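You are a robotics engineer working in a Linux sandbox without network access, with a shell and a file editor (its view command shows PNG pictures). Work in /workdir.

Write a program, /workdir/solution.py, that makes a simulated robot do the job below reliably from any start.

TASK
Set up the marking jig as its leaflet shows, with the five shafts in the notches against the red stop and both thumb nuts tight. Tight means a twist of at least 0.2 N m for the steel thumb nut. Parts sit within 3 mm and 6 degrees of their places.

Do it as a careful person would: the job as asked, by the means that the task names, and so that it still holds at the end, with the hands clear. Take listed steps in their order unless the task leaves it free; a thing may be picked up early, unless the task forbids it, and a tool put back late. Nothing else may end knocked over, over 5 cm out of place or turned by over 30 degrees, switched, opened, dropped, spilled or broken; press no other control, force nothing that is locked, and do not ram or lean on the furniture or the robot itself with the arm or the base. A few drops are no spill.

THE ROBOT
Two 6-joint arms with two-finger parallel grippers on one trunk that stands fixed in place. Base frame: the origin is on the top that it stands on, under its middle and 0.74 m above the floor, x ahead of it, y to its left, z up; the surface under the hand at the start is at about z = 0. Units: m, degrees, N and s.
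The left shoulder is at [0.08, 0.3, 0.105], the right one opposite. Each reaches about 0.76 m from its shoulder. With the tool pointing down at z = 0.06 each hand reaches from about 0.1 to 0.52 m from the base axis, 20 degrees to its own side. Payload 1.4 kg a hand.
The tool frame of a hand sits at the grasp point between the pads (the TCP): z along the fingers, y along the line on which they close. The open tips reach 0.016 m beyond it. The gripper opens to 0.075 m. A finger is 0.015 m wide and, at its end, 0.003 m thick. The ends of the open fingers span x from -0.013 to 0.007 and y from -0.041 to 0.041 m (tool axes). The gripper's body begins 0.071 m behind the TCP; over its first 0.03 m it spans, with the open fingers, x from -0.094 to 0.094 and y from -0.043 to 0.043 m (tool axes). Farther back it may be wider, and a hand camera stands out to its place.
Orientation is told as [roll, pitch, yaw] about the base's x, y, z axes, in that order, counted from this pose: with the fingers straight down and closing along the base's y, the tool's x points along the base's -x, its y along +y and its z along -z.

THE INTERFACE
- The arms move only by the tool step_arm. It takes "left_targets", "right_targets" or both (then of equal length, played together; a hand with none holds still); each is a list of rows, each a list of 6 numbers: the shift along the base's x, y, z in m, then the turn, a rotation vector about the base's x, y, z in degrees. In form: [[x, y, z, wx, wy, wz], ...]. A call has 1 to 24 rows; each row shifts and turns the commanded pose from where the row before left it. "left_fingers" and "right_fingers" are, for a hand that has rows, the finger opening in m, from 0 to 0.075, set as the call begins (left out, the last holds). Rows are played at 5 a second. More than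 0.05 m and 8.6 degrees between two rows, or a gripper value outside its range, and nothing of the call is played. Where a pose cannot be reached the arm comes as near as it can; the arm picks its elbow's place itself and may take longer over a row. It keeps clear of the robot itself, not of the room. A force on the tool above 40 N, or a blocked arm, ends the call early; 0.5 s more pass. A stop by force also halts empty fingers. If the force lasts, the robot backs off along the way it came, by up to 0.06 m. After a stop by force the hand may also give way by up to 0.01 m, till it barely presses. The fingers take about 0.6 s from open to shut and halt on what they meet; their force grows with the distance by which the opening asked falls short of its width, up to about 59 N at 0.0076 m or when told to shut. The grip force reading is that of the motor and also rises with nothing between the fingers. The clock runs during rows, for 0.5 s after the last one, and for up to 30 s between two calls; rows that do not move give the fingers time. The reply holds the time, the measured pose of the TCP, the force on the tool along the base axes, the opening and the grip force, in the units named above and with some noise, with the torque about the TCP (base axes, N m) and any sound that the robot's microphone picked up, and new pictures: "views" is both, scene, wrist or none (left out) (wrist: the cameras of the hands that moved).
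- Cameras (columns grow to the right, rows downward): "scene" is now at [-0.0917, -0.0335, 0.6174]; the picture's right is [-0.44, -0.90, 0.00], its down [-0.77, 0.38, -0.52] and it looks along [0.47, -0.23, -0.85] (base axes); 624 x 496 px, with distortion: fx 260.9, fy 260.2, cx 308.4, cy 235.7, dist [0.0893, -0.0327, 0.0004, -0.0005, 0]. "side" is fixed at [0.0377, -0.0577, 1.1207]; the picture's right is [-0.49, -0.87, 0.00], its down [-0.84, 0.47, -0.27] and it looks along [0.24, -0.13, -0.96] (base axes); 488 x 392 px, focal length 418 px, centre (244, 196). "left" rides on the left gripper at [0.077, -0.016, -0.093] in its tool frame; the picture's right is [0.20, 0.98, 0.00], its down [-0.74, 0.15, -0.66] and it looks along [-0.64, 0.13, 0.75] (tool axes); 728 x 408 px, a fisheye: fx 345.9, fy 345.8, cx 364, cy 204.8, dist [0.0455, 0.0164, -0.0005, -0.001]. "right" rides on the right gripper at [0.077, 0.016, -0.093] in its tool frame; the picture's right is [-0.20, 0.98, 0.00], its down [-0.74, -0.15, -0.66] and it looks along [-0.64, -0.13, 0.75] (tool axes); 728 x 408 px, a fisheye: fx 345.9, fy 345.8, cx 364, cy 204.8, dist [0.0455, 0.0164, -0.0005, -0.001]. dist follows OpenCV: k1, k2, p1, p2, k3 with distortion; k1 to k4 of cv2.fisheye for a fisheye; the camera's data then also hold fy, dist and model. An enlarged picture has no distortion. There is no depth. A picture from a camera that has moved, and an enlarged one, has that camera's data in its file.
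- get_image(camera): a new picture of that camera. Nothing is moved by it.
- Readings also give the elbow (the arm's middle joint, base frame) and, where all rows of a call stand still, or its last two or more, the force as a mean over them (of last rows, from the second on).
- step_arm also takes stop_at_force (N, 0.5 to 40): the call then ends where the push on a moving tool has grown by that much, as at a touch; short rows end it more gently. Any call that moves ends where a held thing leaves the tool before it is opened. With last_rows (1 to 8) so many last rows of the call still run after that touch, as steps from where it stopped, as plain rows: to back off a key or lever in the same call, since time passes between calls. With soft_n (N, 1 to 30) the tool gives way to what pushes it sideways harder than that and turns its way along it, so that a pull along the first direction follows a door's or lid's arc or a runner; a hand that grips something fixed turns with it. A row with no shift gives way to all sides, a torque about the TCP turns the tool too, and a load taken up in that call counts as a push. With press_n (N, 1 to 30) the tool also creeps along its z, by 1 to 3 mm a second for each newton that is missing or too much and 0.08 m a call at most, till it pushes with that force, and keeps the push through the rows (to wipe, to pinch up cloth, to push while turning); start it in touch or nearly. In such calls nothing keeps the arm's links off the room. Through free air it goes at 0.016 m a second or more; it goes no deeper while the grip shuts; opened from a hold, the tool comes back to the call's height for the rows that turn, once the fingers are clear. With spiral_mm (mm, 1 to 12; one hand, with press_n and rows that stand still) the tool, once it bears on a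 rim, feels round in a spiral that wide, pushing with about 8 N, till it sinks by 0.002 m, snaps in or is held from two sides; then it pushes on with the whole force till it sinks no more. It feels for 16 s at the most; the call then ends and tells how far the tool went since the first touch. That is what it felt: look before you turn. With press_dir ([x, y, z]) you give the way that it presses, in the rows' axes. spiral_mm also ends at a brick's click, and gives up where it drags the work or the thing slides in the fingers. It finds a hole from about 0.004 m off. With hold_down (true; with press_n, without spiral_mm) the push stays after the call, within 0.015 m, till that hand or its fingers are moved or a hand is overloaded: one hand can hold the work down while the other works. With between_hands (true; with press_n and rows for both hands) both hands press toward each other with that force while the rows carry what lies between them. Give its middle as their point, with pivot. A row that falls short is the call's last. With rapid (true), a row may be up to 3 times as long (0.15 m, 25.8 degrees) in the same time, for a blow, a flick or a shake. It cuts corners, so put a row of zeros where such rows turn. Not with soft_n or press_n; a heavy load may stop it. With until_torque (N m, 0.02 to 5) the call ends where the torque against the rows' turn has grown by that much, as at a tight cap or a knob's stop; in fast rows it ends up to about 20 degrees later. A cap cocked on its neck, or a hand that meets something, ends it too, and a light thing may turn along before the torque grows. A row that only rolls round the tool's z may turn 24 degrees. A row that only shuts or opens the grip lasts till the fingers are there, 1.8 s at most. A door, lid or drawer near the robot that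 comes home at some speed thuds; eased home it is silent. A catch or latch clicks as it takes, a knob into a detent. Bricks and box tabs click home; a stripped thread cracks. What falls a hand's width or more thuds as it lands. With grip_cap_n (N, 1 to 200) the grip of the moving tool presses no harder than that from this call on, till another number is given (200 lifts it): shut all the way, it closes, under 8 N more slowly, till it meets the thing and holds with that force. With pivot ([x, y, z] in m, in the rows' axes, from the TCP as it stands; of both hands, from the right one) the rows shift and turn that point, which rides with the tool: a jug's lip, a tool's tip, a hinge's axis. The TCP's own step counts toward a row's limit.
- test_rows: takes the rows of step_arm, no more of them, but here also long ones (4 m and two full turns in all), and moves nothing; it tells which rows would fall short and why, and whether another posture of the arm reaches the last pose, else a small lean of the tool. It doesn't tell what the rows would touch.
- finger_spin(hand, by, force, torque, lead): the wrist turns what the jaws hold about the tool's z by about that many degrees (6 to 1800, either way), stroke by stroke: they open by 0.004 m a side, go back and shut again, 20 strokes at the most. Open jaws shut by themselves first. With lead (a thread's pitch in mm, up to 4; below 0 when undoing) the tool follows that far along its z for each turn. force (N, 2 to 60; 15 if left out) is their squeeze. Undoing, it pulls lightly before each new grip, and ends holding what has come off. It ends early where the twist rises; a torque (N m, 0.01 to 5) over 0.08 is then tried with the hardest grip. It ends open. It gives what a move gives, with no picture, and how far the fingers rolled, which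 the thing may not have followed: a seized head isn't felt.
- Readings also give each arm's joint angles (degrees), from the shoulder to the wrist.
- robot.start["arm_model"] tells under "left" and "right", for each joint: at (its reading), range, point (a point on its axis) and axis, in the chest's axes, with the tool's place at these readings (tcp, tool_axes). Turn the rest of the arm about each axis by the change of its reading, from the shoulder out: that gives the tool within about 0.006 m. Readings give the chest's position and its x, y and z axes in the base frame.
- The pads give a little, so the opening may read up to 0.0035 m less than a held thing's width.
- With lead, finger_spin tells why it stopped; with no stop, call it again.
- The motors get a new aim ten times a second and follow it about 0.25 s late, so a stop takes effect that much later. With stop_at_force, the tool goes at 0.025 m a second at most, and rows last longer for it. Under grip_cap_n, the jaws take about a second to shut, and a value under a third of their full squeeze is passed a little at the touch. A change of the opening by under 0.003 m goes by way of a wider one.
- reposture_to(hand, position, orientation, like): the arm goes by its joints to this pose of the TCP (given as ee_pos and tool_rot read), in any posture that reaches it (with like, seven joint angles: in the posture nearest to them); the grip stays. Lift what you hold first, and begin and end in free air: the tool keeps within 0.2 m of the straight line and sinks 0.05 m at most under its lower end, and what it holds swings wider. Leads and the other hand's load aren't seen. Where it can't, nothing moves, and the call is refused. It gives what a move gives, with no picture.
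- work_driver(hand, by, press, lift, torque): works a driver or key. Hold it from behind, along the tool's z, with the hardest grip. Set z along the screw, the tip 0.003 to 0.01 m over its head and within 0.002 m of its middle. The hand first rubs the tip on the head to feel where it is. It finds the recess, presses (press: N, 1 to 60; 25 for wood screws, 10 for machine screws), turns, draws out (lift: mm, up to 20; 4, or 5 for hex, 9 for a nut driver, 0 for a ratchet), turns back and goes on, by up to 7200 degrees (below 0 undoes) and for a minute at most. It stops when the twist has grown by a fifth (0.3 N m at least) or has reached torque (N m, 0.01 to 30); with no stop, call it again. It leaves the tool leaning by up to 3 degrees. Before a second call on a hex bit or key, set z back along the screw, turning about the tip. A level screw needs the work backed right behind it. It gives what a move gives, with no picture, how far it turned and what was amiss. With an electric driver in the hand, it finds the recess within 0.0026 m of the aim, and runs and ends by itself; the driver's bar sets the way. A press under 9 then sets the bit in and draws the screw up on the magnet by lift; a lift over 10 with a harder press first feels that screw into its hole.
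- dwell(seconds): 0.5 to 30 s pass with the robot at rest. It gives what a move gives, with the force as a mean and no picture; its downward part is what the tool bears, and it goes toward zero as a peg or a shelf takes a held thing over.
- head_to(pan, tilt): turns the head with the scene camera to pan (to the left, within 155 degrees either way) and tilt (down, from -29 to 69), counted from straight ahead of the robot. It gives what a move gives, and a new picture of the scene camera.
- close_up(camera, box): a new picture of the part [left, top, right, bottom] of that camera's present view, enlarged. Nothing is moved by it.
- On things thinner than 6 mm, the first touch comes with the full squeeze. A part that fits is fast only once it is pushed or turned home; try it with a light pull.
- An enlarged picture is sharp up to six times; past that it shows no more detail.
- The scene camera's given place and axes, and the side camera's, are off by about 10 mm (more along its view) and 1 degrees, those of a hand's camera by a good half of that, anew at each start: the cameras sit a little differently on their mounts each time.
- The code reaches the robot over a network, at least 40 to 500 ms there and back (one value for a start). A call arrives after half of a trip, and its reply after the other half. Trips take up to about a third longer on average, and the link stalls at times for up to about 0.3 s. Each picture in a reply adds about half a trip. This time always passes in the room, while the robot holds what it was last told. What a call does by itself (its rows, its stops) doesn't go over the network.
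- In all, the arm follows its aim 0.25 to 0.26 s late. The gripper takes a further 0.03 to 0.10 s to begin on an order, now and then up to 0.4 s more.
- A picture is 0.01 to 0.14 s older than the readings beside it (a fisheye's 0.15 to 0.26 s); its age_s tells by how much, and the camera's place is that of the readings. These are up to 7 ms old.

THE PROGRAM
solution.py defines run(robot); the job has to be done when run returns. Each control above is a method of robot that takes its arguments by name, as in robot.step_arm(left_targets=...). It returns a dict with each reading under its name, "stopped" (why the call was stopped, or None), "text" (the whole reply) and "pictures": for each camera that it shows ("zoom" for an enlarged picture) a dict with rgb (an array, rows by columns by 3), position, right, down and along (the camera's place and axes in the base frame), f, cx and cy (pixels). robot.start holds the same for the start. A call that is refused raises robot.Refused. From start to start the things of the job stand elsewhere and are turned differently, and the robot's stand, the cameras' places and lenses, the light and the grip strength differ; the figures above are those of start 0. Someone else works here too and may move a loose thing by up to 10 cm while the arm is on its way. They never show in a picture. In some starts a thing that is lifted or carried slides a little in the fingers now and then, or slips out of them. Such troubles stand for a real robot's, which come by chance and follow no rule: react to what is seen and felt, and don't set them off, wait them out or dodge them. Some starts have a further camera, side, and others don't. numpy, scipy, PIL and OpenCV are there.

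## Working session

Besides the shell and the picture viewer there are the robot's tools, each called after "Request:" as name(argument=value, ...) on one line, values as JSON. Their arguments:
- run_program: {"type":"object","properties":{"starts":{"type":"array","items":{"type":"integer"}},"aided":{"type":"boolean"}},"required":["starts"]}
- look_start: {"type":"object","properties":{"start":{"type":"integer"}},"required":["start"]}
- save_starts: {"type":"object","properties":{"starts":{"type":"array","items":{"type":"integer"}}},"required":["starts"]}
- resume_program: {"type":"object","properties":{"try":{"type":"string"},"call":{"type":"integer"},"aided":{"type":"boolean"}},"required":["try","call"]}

Start 0 reads:
clock: 0.0
left_ee_pos: [0.3918, 0.296, 0.1054]
left_tool_rot: [-0.4, 2.4, 0.0]
left_ft_force: [0.7, -0.5, -0.4]
left_ft_torque: [0.0, 0.0, -0.03]
left_grip_width: 0.075
left_finger_force: 0.1
left_joint angles: [0.4, 25.5, 0.0, 78.2, 78.7, 89.6, 0.4]
left_elbow: [0.1938, 0.2979, 0.3414]
right_ee_pos: [0.4, -0.297, 0.1168]
right_tool_rot: [0.3, 1.3, -0.1]
right_ft_force: [-0.4, 0.2, 0.0]
right_ft_torque: [0.01, 0.01, 0.0]
right_grip_width: 0.075
right_finger_force: 0.1
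right_joint angles: [0.3, 26.4, 0.0, 74.0, 80.8, 89.7, 0.5]
right_elbow: [0.199, -0.2985, 0.3392]
chest position: [0.0, -0.0002, 0.105]
chest axes: [[1.0, 0.0, 0.0], [0.0, 1.0, 0.0], [0.0, 0.0, 1.0]]
head pan, tilt: [-26.1, 58.6]
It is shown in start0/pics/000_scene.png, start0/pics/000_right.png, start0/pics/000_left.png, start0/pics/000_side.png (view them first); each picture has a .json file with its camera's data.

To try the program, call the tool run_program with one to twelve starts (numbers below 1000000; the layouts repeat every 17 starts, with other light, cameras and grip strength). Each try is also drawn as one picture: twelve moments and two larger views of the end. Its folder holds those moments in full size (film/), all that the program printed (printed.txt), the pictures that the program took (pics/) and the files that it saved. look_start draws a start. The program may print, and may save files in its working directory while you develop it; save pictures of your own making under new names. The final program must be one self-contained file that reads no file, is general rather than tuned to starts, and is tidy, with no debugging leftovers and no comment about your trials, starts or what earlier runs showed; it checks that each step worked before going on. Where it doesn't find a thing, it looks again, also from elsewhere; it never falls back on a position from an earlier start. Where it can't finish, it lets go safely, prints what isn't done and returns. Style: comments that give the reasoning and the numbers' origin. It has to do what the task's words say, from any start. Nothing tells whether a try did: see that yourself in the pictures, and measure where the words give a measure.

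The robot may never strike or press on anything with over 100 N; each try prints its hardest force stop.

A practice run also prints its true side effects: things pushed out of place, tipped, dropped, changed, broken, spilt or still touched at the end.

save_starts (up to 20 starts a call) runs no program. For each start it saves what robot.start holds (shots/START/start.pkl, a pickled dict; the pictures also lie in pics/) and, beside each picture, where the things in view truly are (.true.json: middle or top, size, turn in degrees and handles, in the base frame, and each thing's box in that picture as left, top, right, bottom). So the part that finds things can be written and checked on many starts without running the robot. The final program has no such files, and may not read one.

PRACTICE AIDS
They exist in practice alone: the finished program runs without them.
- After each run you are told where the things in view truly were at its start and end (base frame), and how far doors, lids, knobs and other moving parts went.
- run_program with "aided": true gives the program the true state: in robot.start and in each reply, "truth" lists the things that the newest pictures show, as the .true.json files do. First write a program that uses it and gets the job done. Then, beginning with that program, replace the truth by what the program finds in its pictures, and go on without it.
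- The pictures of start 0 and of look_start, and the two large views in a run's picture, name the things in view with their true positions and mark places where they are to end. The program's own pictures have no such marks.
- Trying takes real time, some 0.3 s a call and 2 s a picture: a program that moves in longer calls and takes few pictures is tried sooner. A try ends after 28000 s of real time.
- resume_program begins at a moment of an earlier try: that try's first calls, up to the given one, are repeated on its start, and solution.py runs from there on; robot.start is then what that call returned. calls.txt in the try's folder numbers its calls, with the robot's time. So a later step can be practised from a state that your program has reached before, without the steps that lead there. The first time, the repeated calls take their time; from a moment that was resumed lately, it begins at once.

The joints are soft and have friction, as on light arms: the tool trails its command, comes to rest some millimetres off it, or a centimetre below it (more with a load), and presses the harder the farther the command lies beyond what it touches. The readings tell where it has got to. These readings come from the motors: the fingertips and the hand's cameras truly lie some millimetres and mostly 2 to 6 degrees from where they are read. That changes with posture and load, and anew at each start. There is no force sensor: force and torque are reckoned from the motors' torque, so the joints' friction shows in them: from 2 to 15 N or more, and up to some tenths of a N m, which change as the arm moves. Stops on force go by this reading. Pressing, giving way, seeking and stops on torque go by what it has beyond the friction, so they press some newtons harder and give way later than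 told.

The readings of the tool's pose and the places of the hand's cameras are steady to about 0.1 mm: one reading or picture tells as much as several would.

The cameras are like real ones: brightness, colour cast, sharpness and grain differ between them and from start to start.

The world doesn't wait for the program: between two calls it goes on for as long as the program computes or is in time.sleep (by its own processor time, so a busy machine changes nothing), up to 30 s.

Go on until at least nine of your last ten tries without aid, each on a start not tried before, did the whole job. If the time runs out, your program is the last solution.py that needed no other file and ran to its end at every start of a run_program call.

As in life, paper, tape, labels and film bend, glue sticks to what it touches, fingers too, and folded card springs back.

```bash
cd /workdir; ls -laR . | head -100; cat start0/pics/*.json; nproc; free -g; python3 -c "import cv2, scipy, numpy; print(cv2.__version__, scipy.__version__, numpy.__version__)"
```

```text
.:
total 16
drwxr-xr-x  4 agent agent 4096 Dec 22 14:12 .
drwxr-xr-x 22 root  root  4096 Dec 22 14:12 ..
drwxr-xr-x  2 agent agent 4096 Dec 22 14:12 pics
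drwxr-xr-x  3 agent agent 4096 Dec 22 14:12 start0

./pics:
total 8
drwxr-xr-x 2 agent agent 4096 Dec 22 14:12 .
drwxr-xr-x 4 agent agent 4096 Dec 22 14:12 ..

./start0:
total 12
drwxr-xr-x 3 agent agent 4096 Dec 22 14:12 .
drwxr-xr-x 4 agent agent 4096 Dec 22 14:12 ..
drwxr-xr-x 2 agent agent 4096 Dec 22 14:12 pics

./start0/pics:
total 1356
drwxr-xr-x 2 agent agent   4096 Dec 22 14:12 .
drwxr-xr-x 3 agent agent   4096 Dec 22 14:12 ..
-rw-r--r-- 1 agent agent    272 Jan  1  1970 000_left.json
-rw-r--r-- 1 agent agent 335456 Jan  1  1970 000_left.png
-rw-r--r-- 1 agent agent    274 Jan  1  1970 000_right.json
-rw-r--r-- 1 agent agent 363363 Jan  1  1970 000_right.png
-rw-r--r-- 1 agent agent    278 Jan  1  1970 000_scene.json
-rw-r--r-- 1 agent agent 385512 Jan  1  1970 000_scene.png
-rw-r--r-- 1 agent agent    199 Jan  1  1970 000_side.json
-rw-r--r-- 1 agent agent 271176 Jan  1  1970 000_side.png
{"position": [0.3192, 0.2804, 0.202], "right": [-0.202, 0.9793, 0.0029], "down": [0.7659, 0.1562, 0.6236], "along": [0.6103, 0.1282, -0.7817], "f": 345.9, "cx": 364.0, "cy": 204.8, "fy": 345.8, "dist": [0.0455, 0.0164, -0.0005, -0.001], "model": "fisheye", "age_s": 0.198}{"position": [0.325, -0.2818, 0.2113], "right": [0.2056, 0.9787, 0.0007], "down": [0.753, -0.1586, 0.6387], "along": [0.6251, -0.1307, -0.7695], "f": 345.9, "cx": 364.0, "cy": 204.8, "fy": 345.8, "dist": [0.0455, 0.0164, -0.0005, -0.001], "model": "fisheye", "age_s": 0.163}{"position": [-0.0917, -0.0335, 0.6174], "right": [-0.4399, -0.8981, 0.0], "down": [-0.7665, 0.3754, -0.5211], "along": [0.468, -0.2292, -0.8535], "f": 260.9, "cx": 308.4, "cy": 235.7, "fy": 260.2, "dist": [0.0893, -0.0327, 0.0004, -0.0005, 0], "model": "radial", "age_s": 0.03}{"position": [0.0377, -0.0577, 1.1207], "right": [-0.4871, -0.8734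, 0.0], "down": [-0.8409, 0.469, -0.2699], "along": [0.2357, -0.1315, -0.9629], "f": 418.5, "cx": 244.0, "cy": 196.0, "age_s": 0.054}2
               total        used        free      shared  buff/cache   available
Mem:               3           0           3           0           0           3
Swap:              0           0           0
4.12.0 1.16.1 2.3.5
```

View /workdir/start0/pics/000_scene.png

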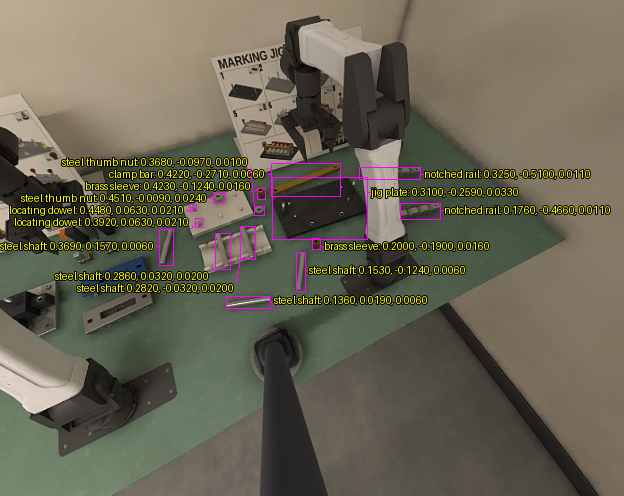

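View /workdir/start0/pics/000_right.png

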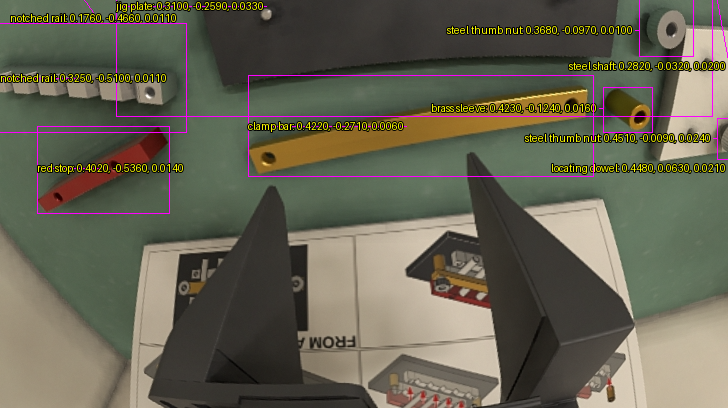

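View /workdir/start0/pics/000_left.png

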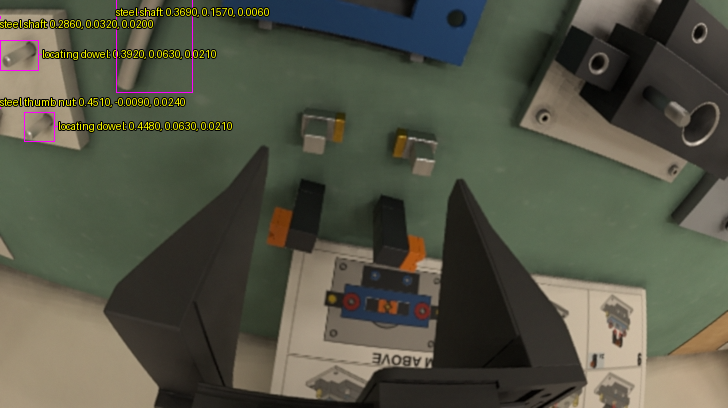

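View /workdir/start0/pics/000_side.png

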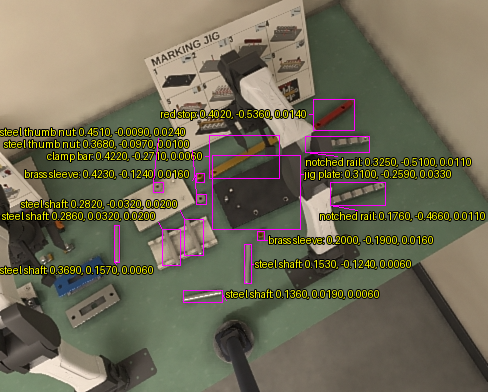

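Request:
save_starts(starts=[0,1,2,3,4,5,6,7,8,9,10,11,12,13,14,15,16])

```text
shots/0: start.pkl, pics/000_scene.true.json, pics/000_right.true.json, pics/000_left.true.json, pics/000_side.true.json
shots/1: start.pkl, pics/000_scene.true.json, pics/000_right.true.json, pics/000_left.true.json, pics/000_side.true.json
shots/2: start.pkl, pics/000_scene.true.json, pics/000_right.true.json, pics/000_left.true.json, pics/000_side.true.json
shots/3: start.pkl, pics/000_scene.true.json, pics/000_right.true.json, pics/000_left.true.json, pics/000_side.true.json
shots/4: start.pkl, pics/000_scene.true.json, pics/000_right.true.json, pics/000_left.true.json, pics/000_side.true.json
shots/5: start.pkl, pics/000_scene.true.json, pics/000_right.true.json, pics/000_left.true.json, pics/000_side.true.json
shots/6: start.pkl, pics/000_scene.true.json, pics/000_right.true.json, pics/000_left.true.json, pics/000_side.true.json
shots/7: start.pkl, pics/000_scene.true.json, pics/000_right.true.json, pics/000_left.true.json, pics/000_side.true.json
shots/8: start.pkl, pics/000_scene.true.json, pics/000_right.true.json, pics/000_left.true.json, pics/000_side.true.json
shots/9: start.pkl, pics/000_scene.true.json, pics/000_right.true.json, pics/000_left.true.json, pics/000_side.true.json
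shots/10: start.pkl, pics/000_scene.true.json, pics/000_right.true.json, pics/000_left.true.json, pics/000_side.true.json
shots/11: start.pkl, pics/000_scene.true.json, pics/000_right.true.json, pics/000_left.true.json, pics/000_side.true.json
shots/12: start.pkl, pics/000_scene.true.json, pics/000_right.true.json, pics/000_left.true.json, pics/000_side.true.json
shots/13: start.pkl, pics/000_scene.true.json, pics/000_right.true.json, pics/000_left.true.json, pics/000_side.true.json
shots/14: start.pkl, pics/000_scene.true.json, pics/000_right.true.json, pics/000_left.true.json, pics/000_side.true.json
shots/15: start.pkl, pics/000_scene.true.json, pics/000_right.true.json, pics/000_left.true.json, pics/000_side.true.json
shots/16: start.pkl, pics/000_scene.true.json, pics/000_right.true.json, pics/000_left.true.json, pics/000_side.true.json
```

```bash
cd /workdir; ls -R shots/0 shots/1; cat shots/0/pics/000_scene.true.json; echo; python3 -c "
import pickle, numpy as np
d=pickle.load(open('shots/0/start.pkl','rb'))
for k,v in d.items():
    if k=='pictures':
        for kk,vv in v.items():
            print(kk,{a:(b if a!='rgb' else b.shape) for a,b in vv.items()})
    else: print(k,':',v)
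"
```

```text
shots/0:
pics
start.pkl

shots/0/pics:
000_left.json
000_left.png
000_left.true.json
000_right.json
000_right.png
000_right.true.json
000_scene.json
000_scene.png
000_scene.true.json
000_side.json
000_side.png
000_side.true.json

shots/1:
pics
start.pkl

shots/1/pics:
000_left.json
000_left.png
000_left.true.json
000_right.json
000_right.png
000_right.true.json
000_scene.json
000_scene.png
000_scene.true.json
000_side.json
000_side.png
000_side.true.json
{"time_s": 0.0, "things": [{"name": "jig plate", "centre": [0.31, -0.259, 0.033], "size": [0.244, 0.134, 0.066], "yaw": 85.0, "tilt": 0, "foot_top_z": [0.0, 0.066], "box": [272, 177, 367, 239]}, {"name": "locating dowel", "centre": [0.392, 0.063, 0.021], "size": [0.008, 0.008, 0.034], "yaw": -90.0, "tilt": 0, "foot_top_z": [0.004, 0.038], "box": [195, 218, 202, 227]}, {"name": "brass sleeve", "centre": [0.2, -0.19, 0.016], "size": [0.018, 0.018, 0.031], "yaw": -47.0, "tilt": 0, "foot_top_z": [0.0, 0.031], "box": [312, 238, 320, 249]}, {"name": "notched rail", "centre": [0.176, -0.466, 0.011], "size": [0.18, 0.016, 0.022], "yaw": -101.0, "tilt": 0, "foot_top_z": [0.0, 0.022], "box": [400, 203, 440, 219]}, {"name": "locating dowel", "centre": [0.448, 0.063, 0.021], "size": [0.008, 0.008, 0.034], "yaw": -90.0, "tilt": 0, "foot_top_z": [0.004, 0.038], "box": [190, 204, 196, 211]}, {"name": "brass sleeve", "centre": [0.423, -0.124, 0.016], "size": [0.018, 0.018, 0.031], "yaw": 50.0, "tilt": 0, "foot_top_z": [0.0, 0.031], "box": [257, 188, 265, 199]}, {"name": "notched rail", "centre": [0.325, -0.51, 0.011], "size": [0.18, 0.016, 0.022], "yaw": -111.0, "tilt": 0, "foot_top_z": [0.0, 0.022], "box": [359, 167, 420, 179]}, {"name": "red stop", "centre": [0.402, -0.536, 0.014], "size": [0.16, 0.015, 0.028], "yaw": -83.0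, "tilt": 0, "foot_top_z": [0.0, 0.028]}, {"name": "clamp bar", "centre": [0.422, -0.271, 0.006], "size": [0.232, 0.02, 0.012], "yaw": -88.0, "tilt": 0, "foot_top_z": [0.0, 0.012], "box": [271, 163, 340, 196]}, {"name": "steel shaft", "centre": [0.369, 0.157, 0.006], "size": [0.012, 0.1, 0.012], "yaw": 67.0, "tilt": 0, "foot_top_z": [0.0, 0.012], "box": [159, 229, 173, 265]}, {"name": "steel shaft", "centre": [0.286, 0.032, 0.02], "size": [0.012, 0.1, 0.012], "yaw": -94.0, "tilt": 0, "foot_top_z": [0.014, 0.026], "box": [215, 233, 230, 269]}, {"name": "steel shaft", "centre": [0.136, 0.019, 0.006], "size": [0.012, 0.1, 0.012], "yaw": -18.0, "tilt": 0, "foot_top_z": [0.0, 0.012], "box": [226, 296, 270, 308]}, {"name": "steel shaft", "centre": [0.282, -0.032, 0.02], "size": [0.012, 0.1, 0.012], "yaw": -94.0, "tilt": 0, "foot_top_z": [0.014, 0.026], "box": [240, 226, 255, 259]}, {"name": "steel shaft", "centre": [0.153, -0.124, 0.006], "size": [0.012, 0.1, 0.012], "yaw": 58.0, "tilt": 0, "foot_top_z": [0.0, 0.012], "box": [296, 252, 305, 291]}, {"name": "steel thumb nut", "centre": [0.368, -0.097, 0.01], "size": [0.026, 0.026, 0.019], "yaw": 133.0, "tilt": 0, "foot_top_z": [0.0, 0.019], "box": [254, 206, 264, 215]}, {"name": "steel thumb nut", "centre": [0.451, -0.009, 0.024], "size": [0.026, 0.026, 0.019], "yaw": 157.0, "tilt": 0, "foot_top_z": [0.014, 0.033], "box": [213, 192, 224, 202]}]}
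stopped : None
text : clock: 0.0
left_ee_pos: [0.3918, 0.296, 0.1054]
left_tool_rot: [-0.4, 2.4, 0.0]
left_ft_force: [0.7, -0.5, -0.4]
left_ft_torque: [0.0, 0.0, -0.03]
left_grip_width: 0.075
left_finger_force: 0.1
left_joint angles: [0.4, 25.5, 0.0, 78.2, 78.7, 89.6, 0.4]
left_elbow: [0.1938, 0.2979, 0.3414]
right_ee_pos: [0.4, -0.297, 0.1168]
right_tool_rot: [0.3, 1.3, -0.1]
right_ft_force: [-0.4, 0.2, 0.0]
right_ft_torque: [0.01, 0.01, 0.0]
right_grip_width: 0.075
right_finger_force: 0.1
right_joint angles: [0.3, 26.4, 0.0, 74.0, 80.8, 89.7, 0.5]
right_elbow: [0.199, -0.2985, 0.3392]
chest position: [0.0, -0.0002, 0.105]
chest axes: [[1.0, 0.0, 0.0], [0.0, 1.0, 0.0], [0.0, 0.0, 1.0]]
head pan, tilt: [-26.1, 58.6]
clock : 0.0
left_ee_pos : [0.3918, 0.296, 0.1054]
left_tool_rot : [-0.4, 2.4, 0.0]
left_ft_force : [0.7, -0.5, -0.4]
left_ft_torque : [0.0, 0.0, -0.03]
left_grip_width : 0.075
left_finger_force : 0.1
left_joint angles : [0.4, 25.5, 0.0, 78.2, 78.7, 89.6, 0.4]
left_elbow : [0.1938, 0.2979, 0.3414]
right_ee_pos : [0.4, -0.297, 0.1168]
right_tool_rot : [0.3, 1.3, -0.1]
right_ft_force : [-0.4, 0.2, 0.0]
right_ft_torque : [0.01, 0.01, 0.0]
right_grip_width : 0.075
right_finger_force : 0.1
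right_joint angles : [0.3, 26.4, 0.0, 74.0, 80.8, 89.7, 0.5]
right_elbow : [0.199, -0.2985, 0.3392]
chest position : [0.0, -0.0002, 0.105]
chest axes : [[1.0, 0.0, 0.0], [0.0, 1.0, 0.0], [0.0, 0.0, 1.0]]
head pan, tilt : [-26.1, 58.6]
scene {'position': array([-0.0917, -0.0335,  0.6174]), 'right': array([-0.4399, -0.8981,  0.    ]), 'down': array([-0.7665,  0.3754, -0.5211]), 'along': array([ 0.468 , -0.2292, -0.8535]), 'f': 260.9, 'cx': 308.4, 'cy': 235.7, 'fy': 260.2, 'dist': array([ 0.0893, -0.0327,  0.0004, -0.0005,  0.    ]), 'model': 'radial', 'age_s': 0.03, 'rgb': (496, 624, 3)}
right {'position': array([ 0.325 , -0.2818,  0.2113]), 'right': array([2.056e-01, 9.787e-01, 7.000e-04]), 'down': array([ 0.753 , -0.1586,  0.6387]), 'along': array([ 0.6251, -0.1307, -0.7695]), 'f': 345.9, 'cx': 364.0, 'cy': 204.8, 'fy': 345.8, 'dist': array([ 0.0455,  0.0164, -0.0005, -0.001 ]), 'model': 'fisheye', 'age_s': 0.163, 'rgb': (408, 728, 3)}
left {'position': array([0.3192, 0.2804, 0.202 ]), 'right': array([-0.202 ,  0.9793,  0.0029]), 'down': array([0.7659, 0.1562, 0.6236]), 'along': array([ 0.6103,  0.1282, -0.7817]), 'f': 345.9, 'cx': 364.0, 'cy': 204.8, 'fy': 345.8, 'dist': array([ 0.0455,  0.0164, -0.0005, -0.001 ]), 'model': 'fisheye', 'age_s': 0.198, 'rgb': (408, 728, 3)}
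side {'position': array([ 0.0377, -0.0577,  1.1207]), 'right': array([-0.4871, -0.8734,  0.    ]), 'down': array([-0.8409,  0.469 , -0.2699]), 'along': array([ 0.2357, -0.1315, -0.9629]), 'f': 418.5, 'cx': 244.0, 'cy': 196.0, 'age_s': 0.054, 'rgb': (392, 488, 3)}
arm_model : {'left': {'at': [0.43, 25.49, 0.0, 78.17, 78.74, 89.57, 0.38], 'range': [[-148.0, 173.0], [-88.0, 118.0], [0.0, 0.0], [2.0, 175.0], [-88.0, 88.0], [2.0, 178.0], [-118.0, 118.0]], 'point': [[0.06, 0.3, -0.0409], [0.08, 0.2998, 0.0], [0.08, 0.2998, 0.0], [0.1936, 0.299, 0.2383], [0.4458, 0.2971, 0.2388], [0.4822, 0.2968, 0.1632], [0.4412, 0.2969, 0.1296]], 'axis': [[0.0, 0.0, -1.0], [0.0075, 1.0, 0.0], [0.0, 0.0, 0.0], [0.0075, 1.0, 0.0], [0.0075, 1.0, 0.0], [0.9991, -0.0075, -0.0419], [0.042, 0.0071, 0.9991]], 'slides': [False, False, False, False, False, False, False], 'tcp': [0.3918, 0.296, 0.0005], 'tool_axes': [[-0.9991, 0.0008, 0.042], [0.0005, 1.0, -0.0072], [-0.042, -0.0071, -0.9991]]}, 'right': {'at': [0.33, 26.45, 0.0, 74.02, 80.81, 89.73, 0.47], 'range': [[-148.0, 173.0], [-88.0, 118.0], [0.0, 0.0], [2.0, 175.0], [-88.0, 88.0], [2.0, 178.0], [-118.0, 118.0]], 'point': [[0.06, -0.3, -0.0409], [0.08, -0.2999, 0.0], [0.08, -0.2999, 0.0], [0.1976, -0.2992, 0.2364], [0.4494, -0.2977, 0.2509], [0.4872, -0.2975, 0.176], [0.447, -0.2976, 0.1416]], 'axis': [[0.0, 0.0, 1.0], [-0.0058, 1.0, 0.0], [0.0, 0.0, 0.0], [-0.0058, 1.0, 0.0], [-0.0058, 1.0, 0.0], [-0.9997, -0.0058, 0.0223], [-0.0223, 0.0045, -0.9997]], 'slides': [False, False, False, False, False, False, False], 'tcp': [0.4, -0.2969, 0.0117], 'tool_axes': [[-0.9998, 0.0025, 0.0223], [0.0026, 1.0, 0.0045], [-0.0223, 0.0045, -0.9997]]}}
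```

```bash
cd /workdir; mkdir -p v; cat > montage.py <<'E'
import sys, cv2, numpy as np
def montage(files, out, cols=3, scale=1.0, labels=None):
    ims=[cv2.imread(f) if isinstance(f,str) else f for f in files]
    h=max(i.shape[0] for i in ims); w=max(i.shape[1] for i in ims)
    rows=(len(ims)+cols-1)//cols
    M=np.zeros((rows*h,cols*w,3),np.uint8)
    for k,i in enumerate(ims):
        r,c=divmod(k,cols); i=i.copy()
        if labels: cv2.putText(i,str(labels[k]),(4,18),cv2.FONT_HERSHEY_SIMPLEX,0.6,(0,255,255),2)
        M[r*h:r*h+i.shape[0],c*w:c*w+i.shape[1]]=i
    if scale!=1: M=cv2.resize(M,None,fx=scale,fy=scale,interpolation=cv2.INTER_AREA if scale<1 else cv2.INTER_CUBIC)
    cv2.imwrite(out,M)
if __name__=='__main__':
    montage(sys.argv[4:],sys.argv[1],int(sys.argv[2]),float(sys.argv[3]),labels=[f.split('/')[-1][:-4] for f in sys.argv[4:]])
E
python3 -c "
from montage import montage
montage([f'shots/{i}/pics/000_scene.png' for i in range(9)],'v/a.png',3,1,list(range(9)))
montage([f'shots/{i}/pics/000_scene.png' for i in range(9,17)],'v/b.png',3,1,list(range(9,17)))
"; ls shots/*/pics/*side.png
```

```text
shots/0/pics/000_side.png
shots/1/pics/000_side.png
shots/10/pics/000_side.png
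shots/11/pics/000_side.png
shots/12/pics/000_side.png
shots/13/pics/000_side.png
shots/14/pics/000_side.png
shots/15/pics/000_side.png
shots/16/pics/000_side.png
shots/2/pics/000_side.png
shots/3/pics/000_side.png
shots/4/pics/000_side.png
shots/5/pics/000_side.png
shots/6/pics/000_side.png
shots/7/pics/000_side.png
shots/8/pics/000_side.png
shots/9/pics/000_side.png
```

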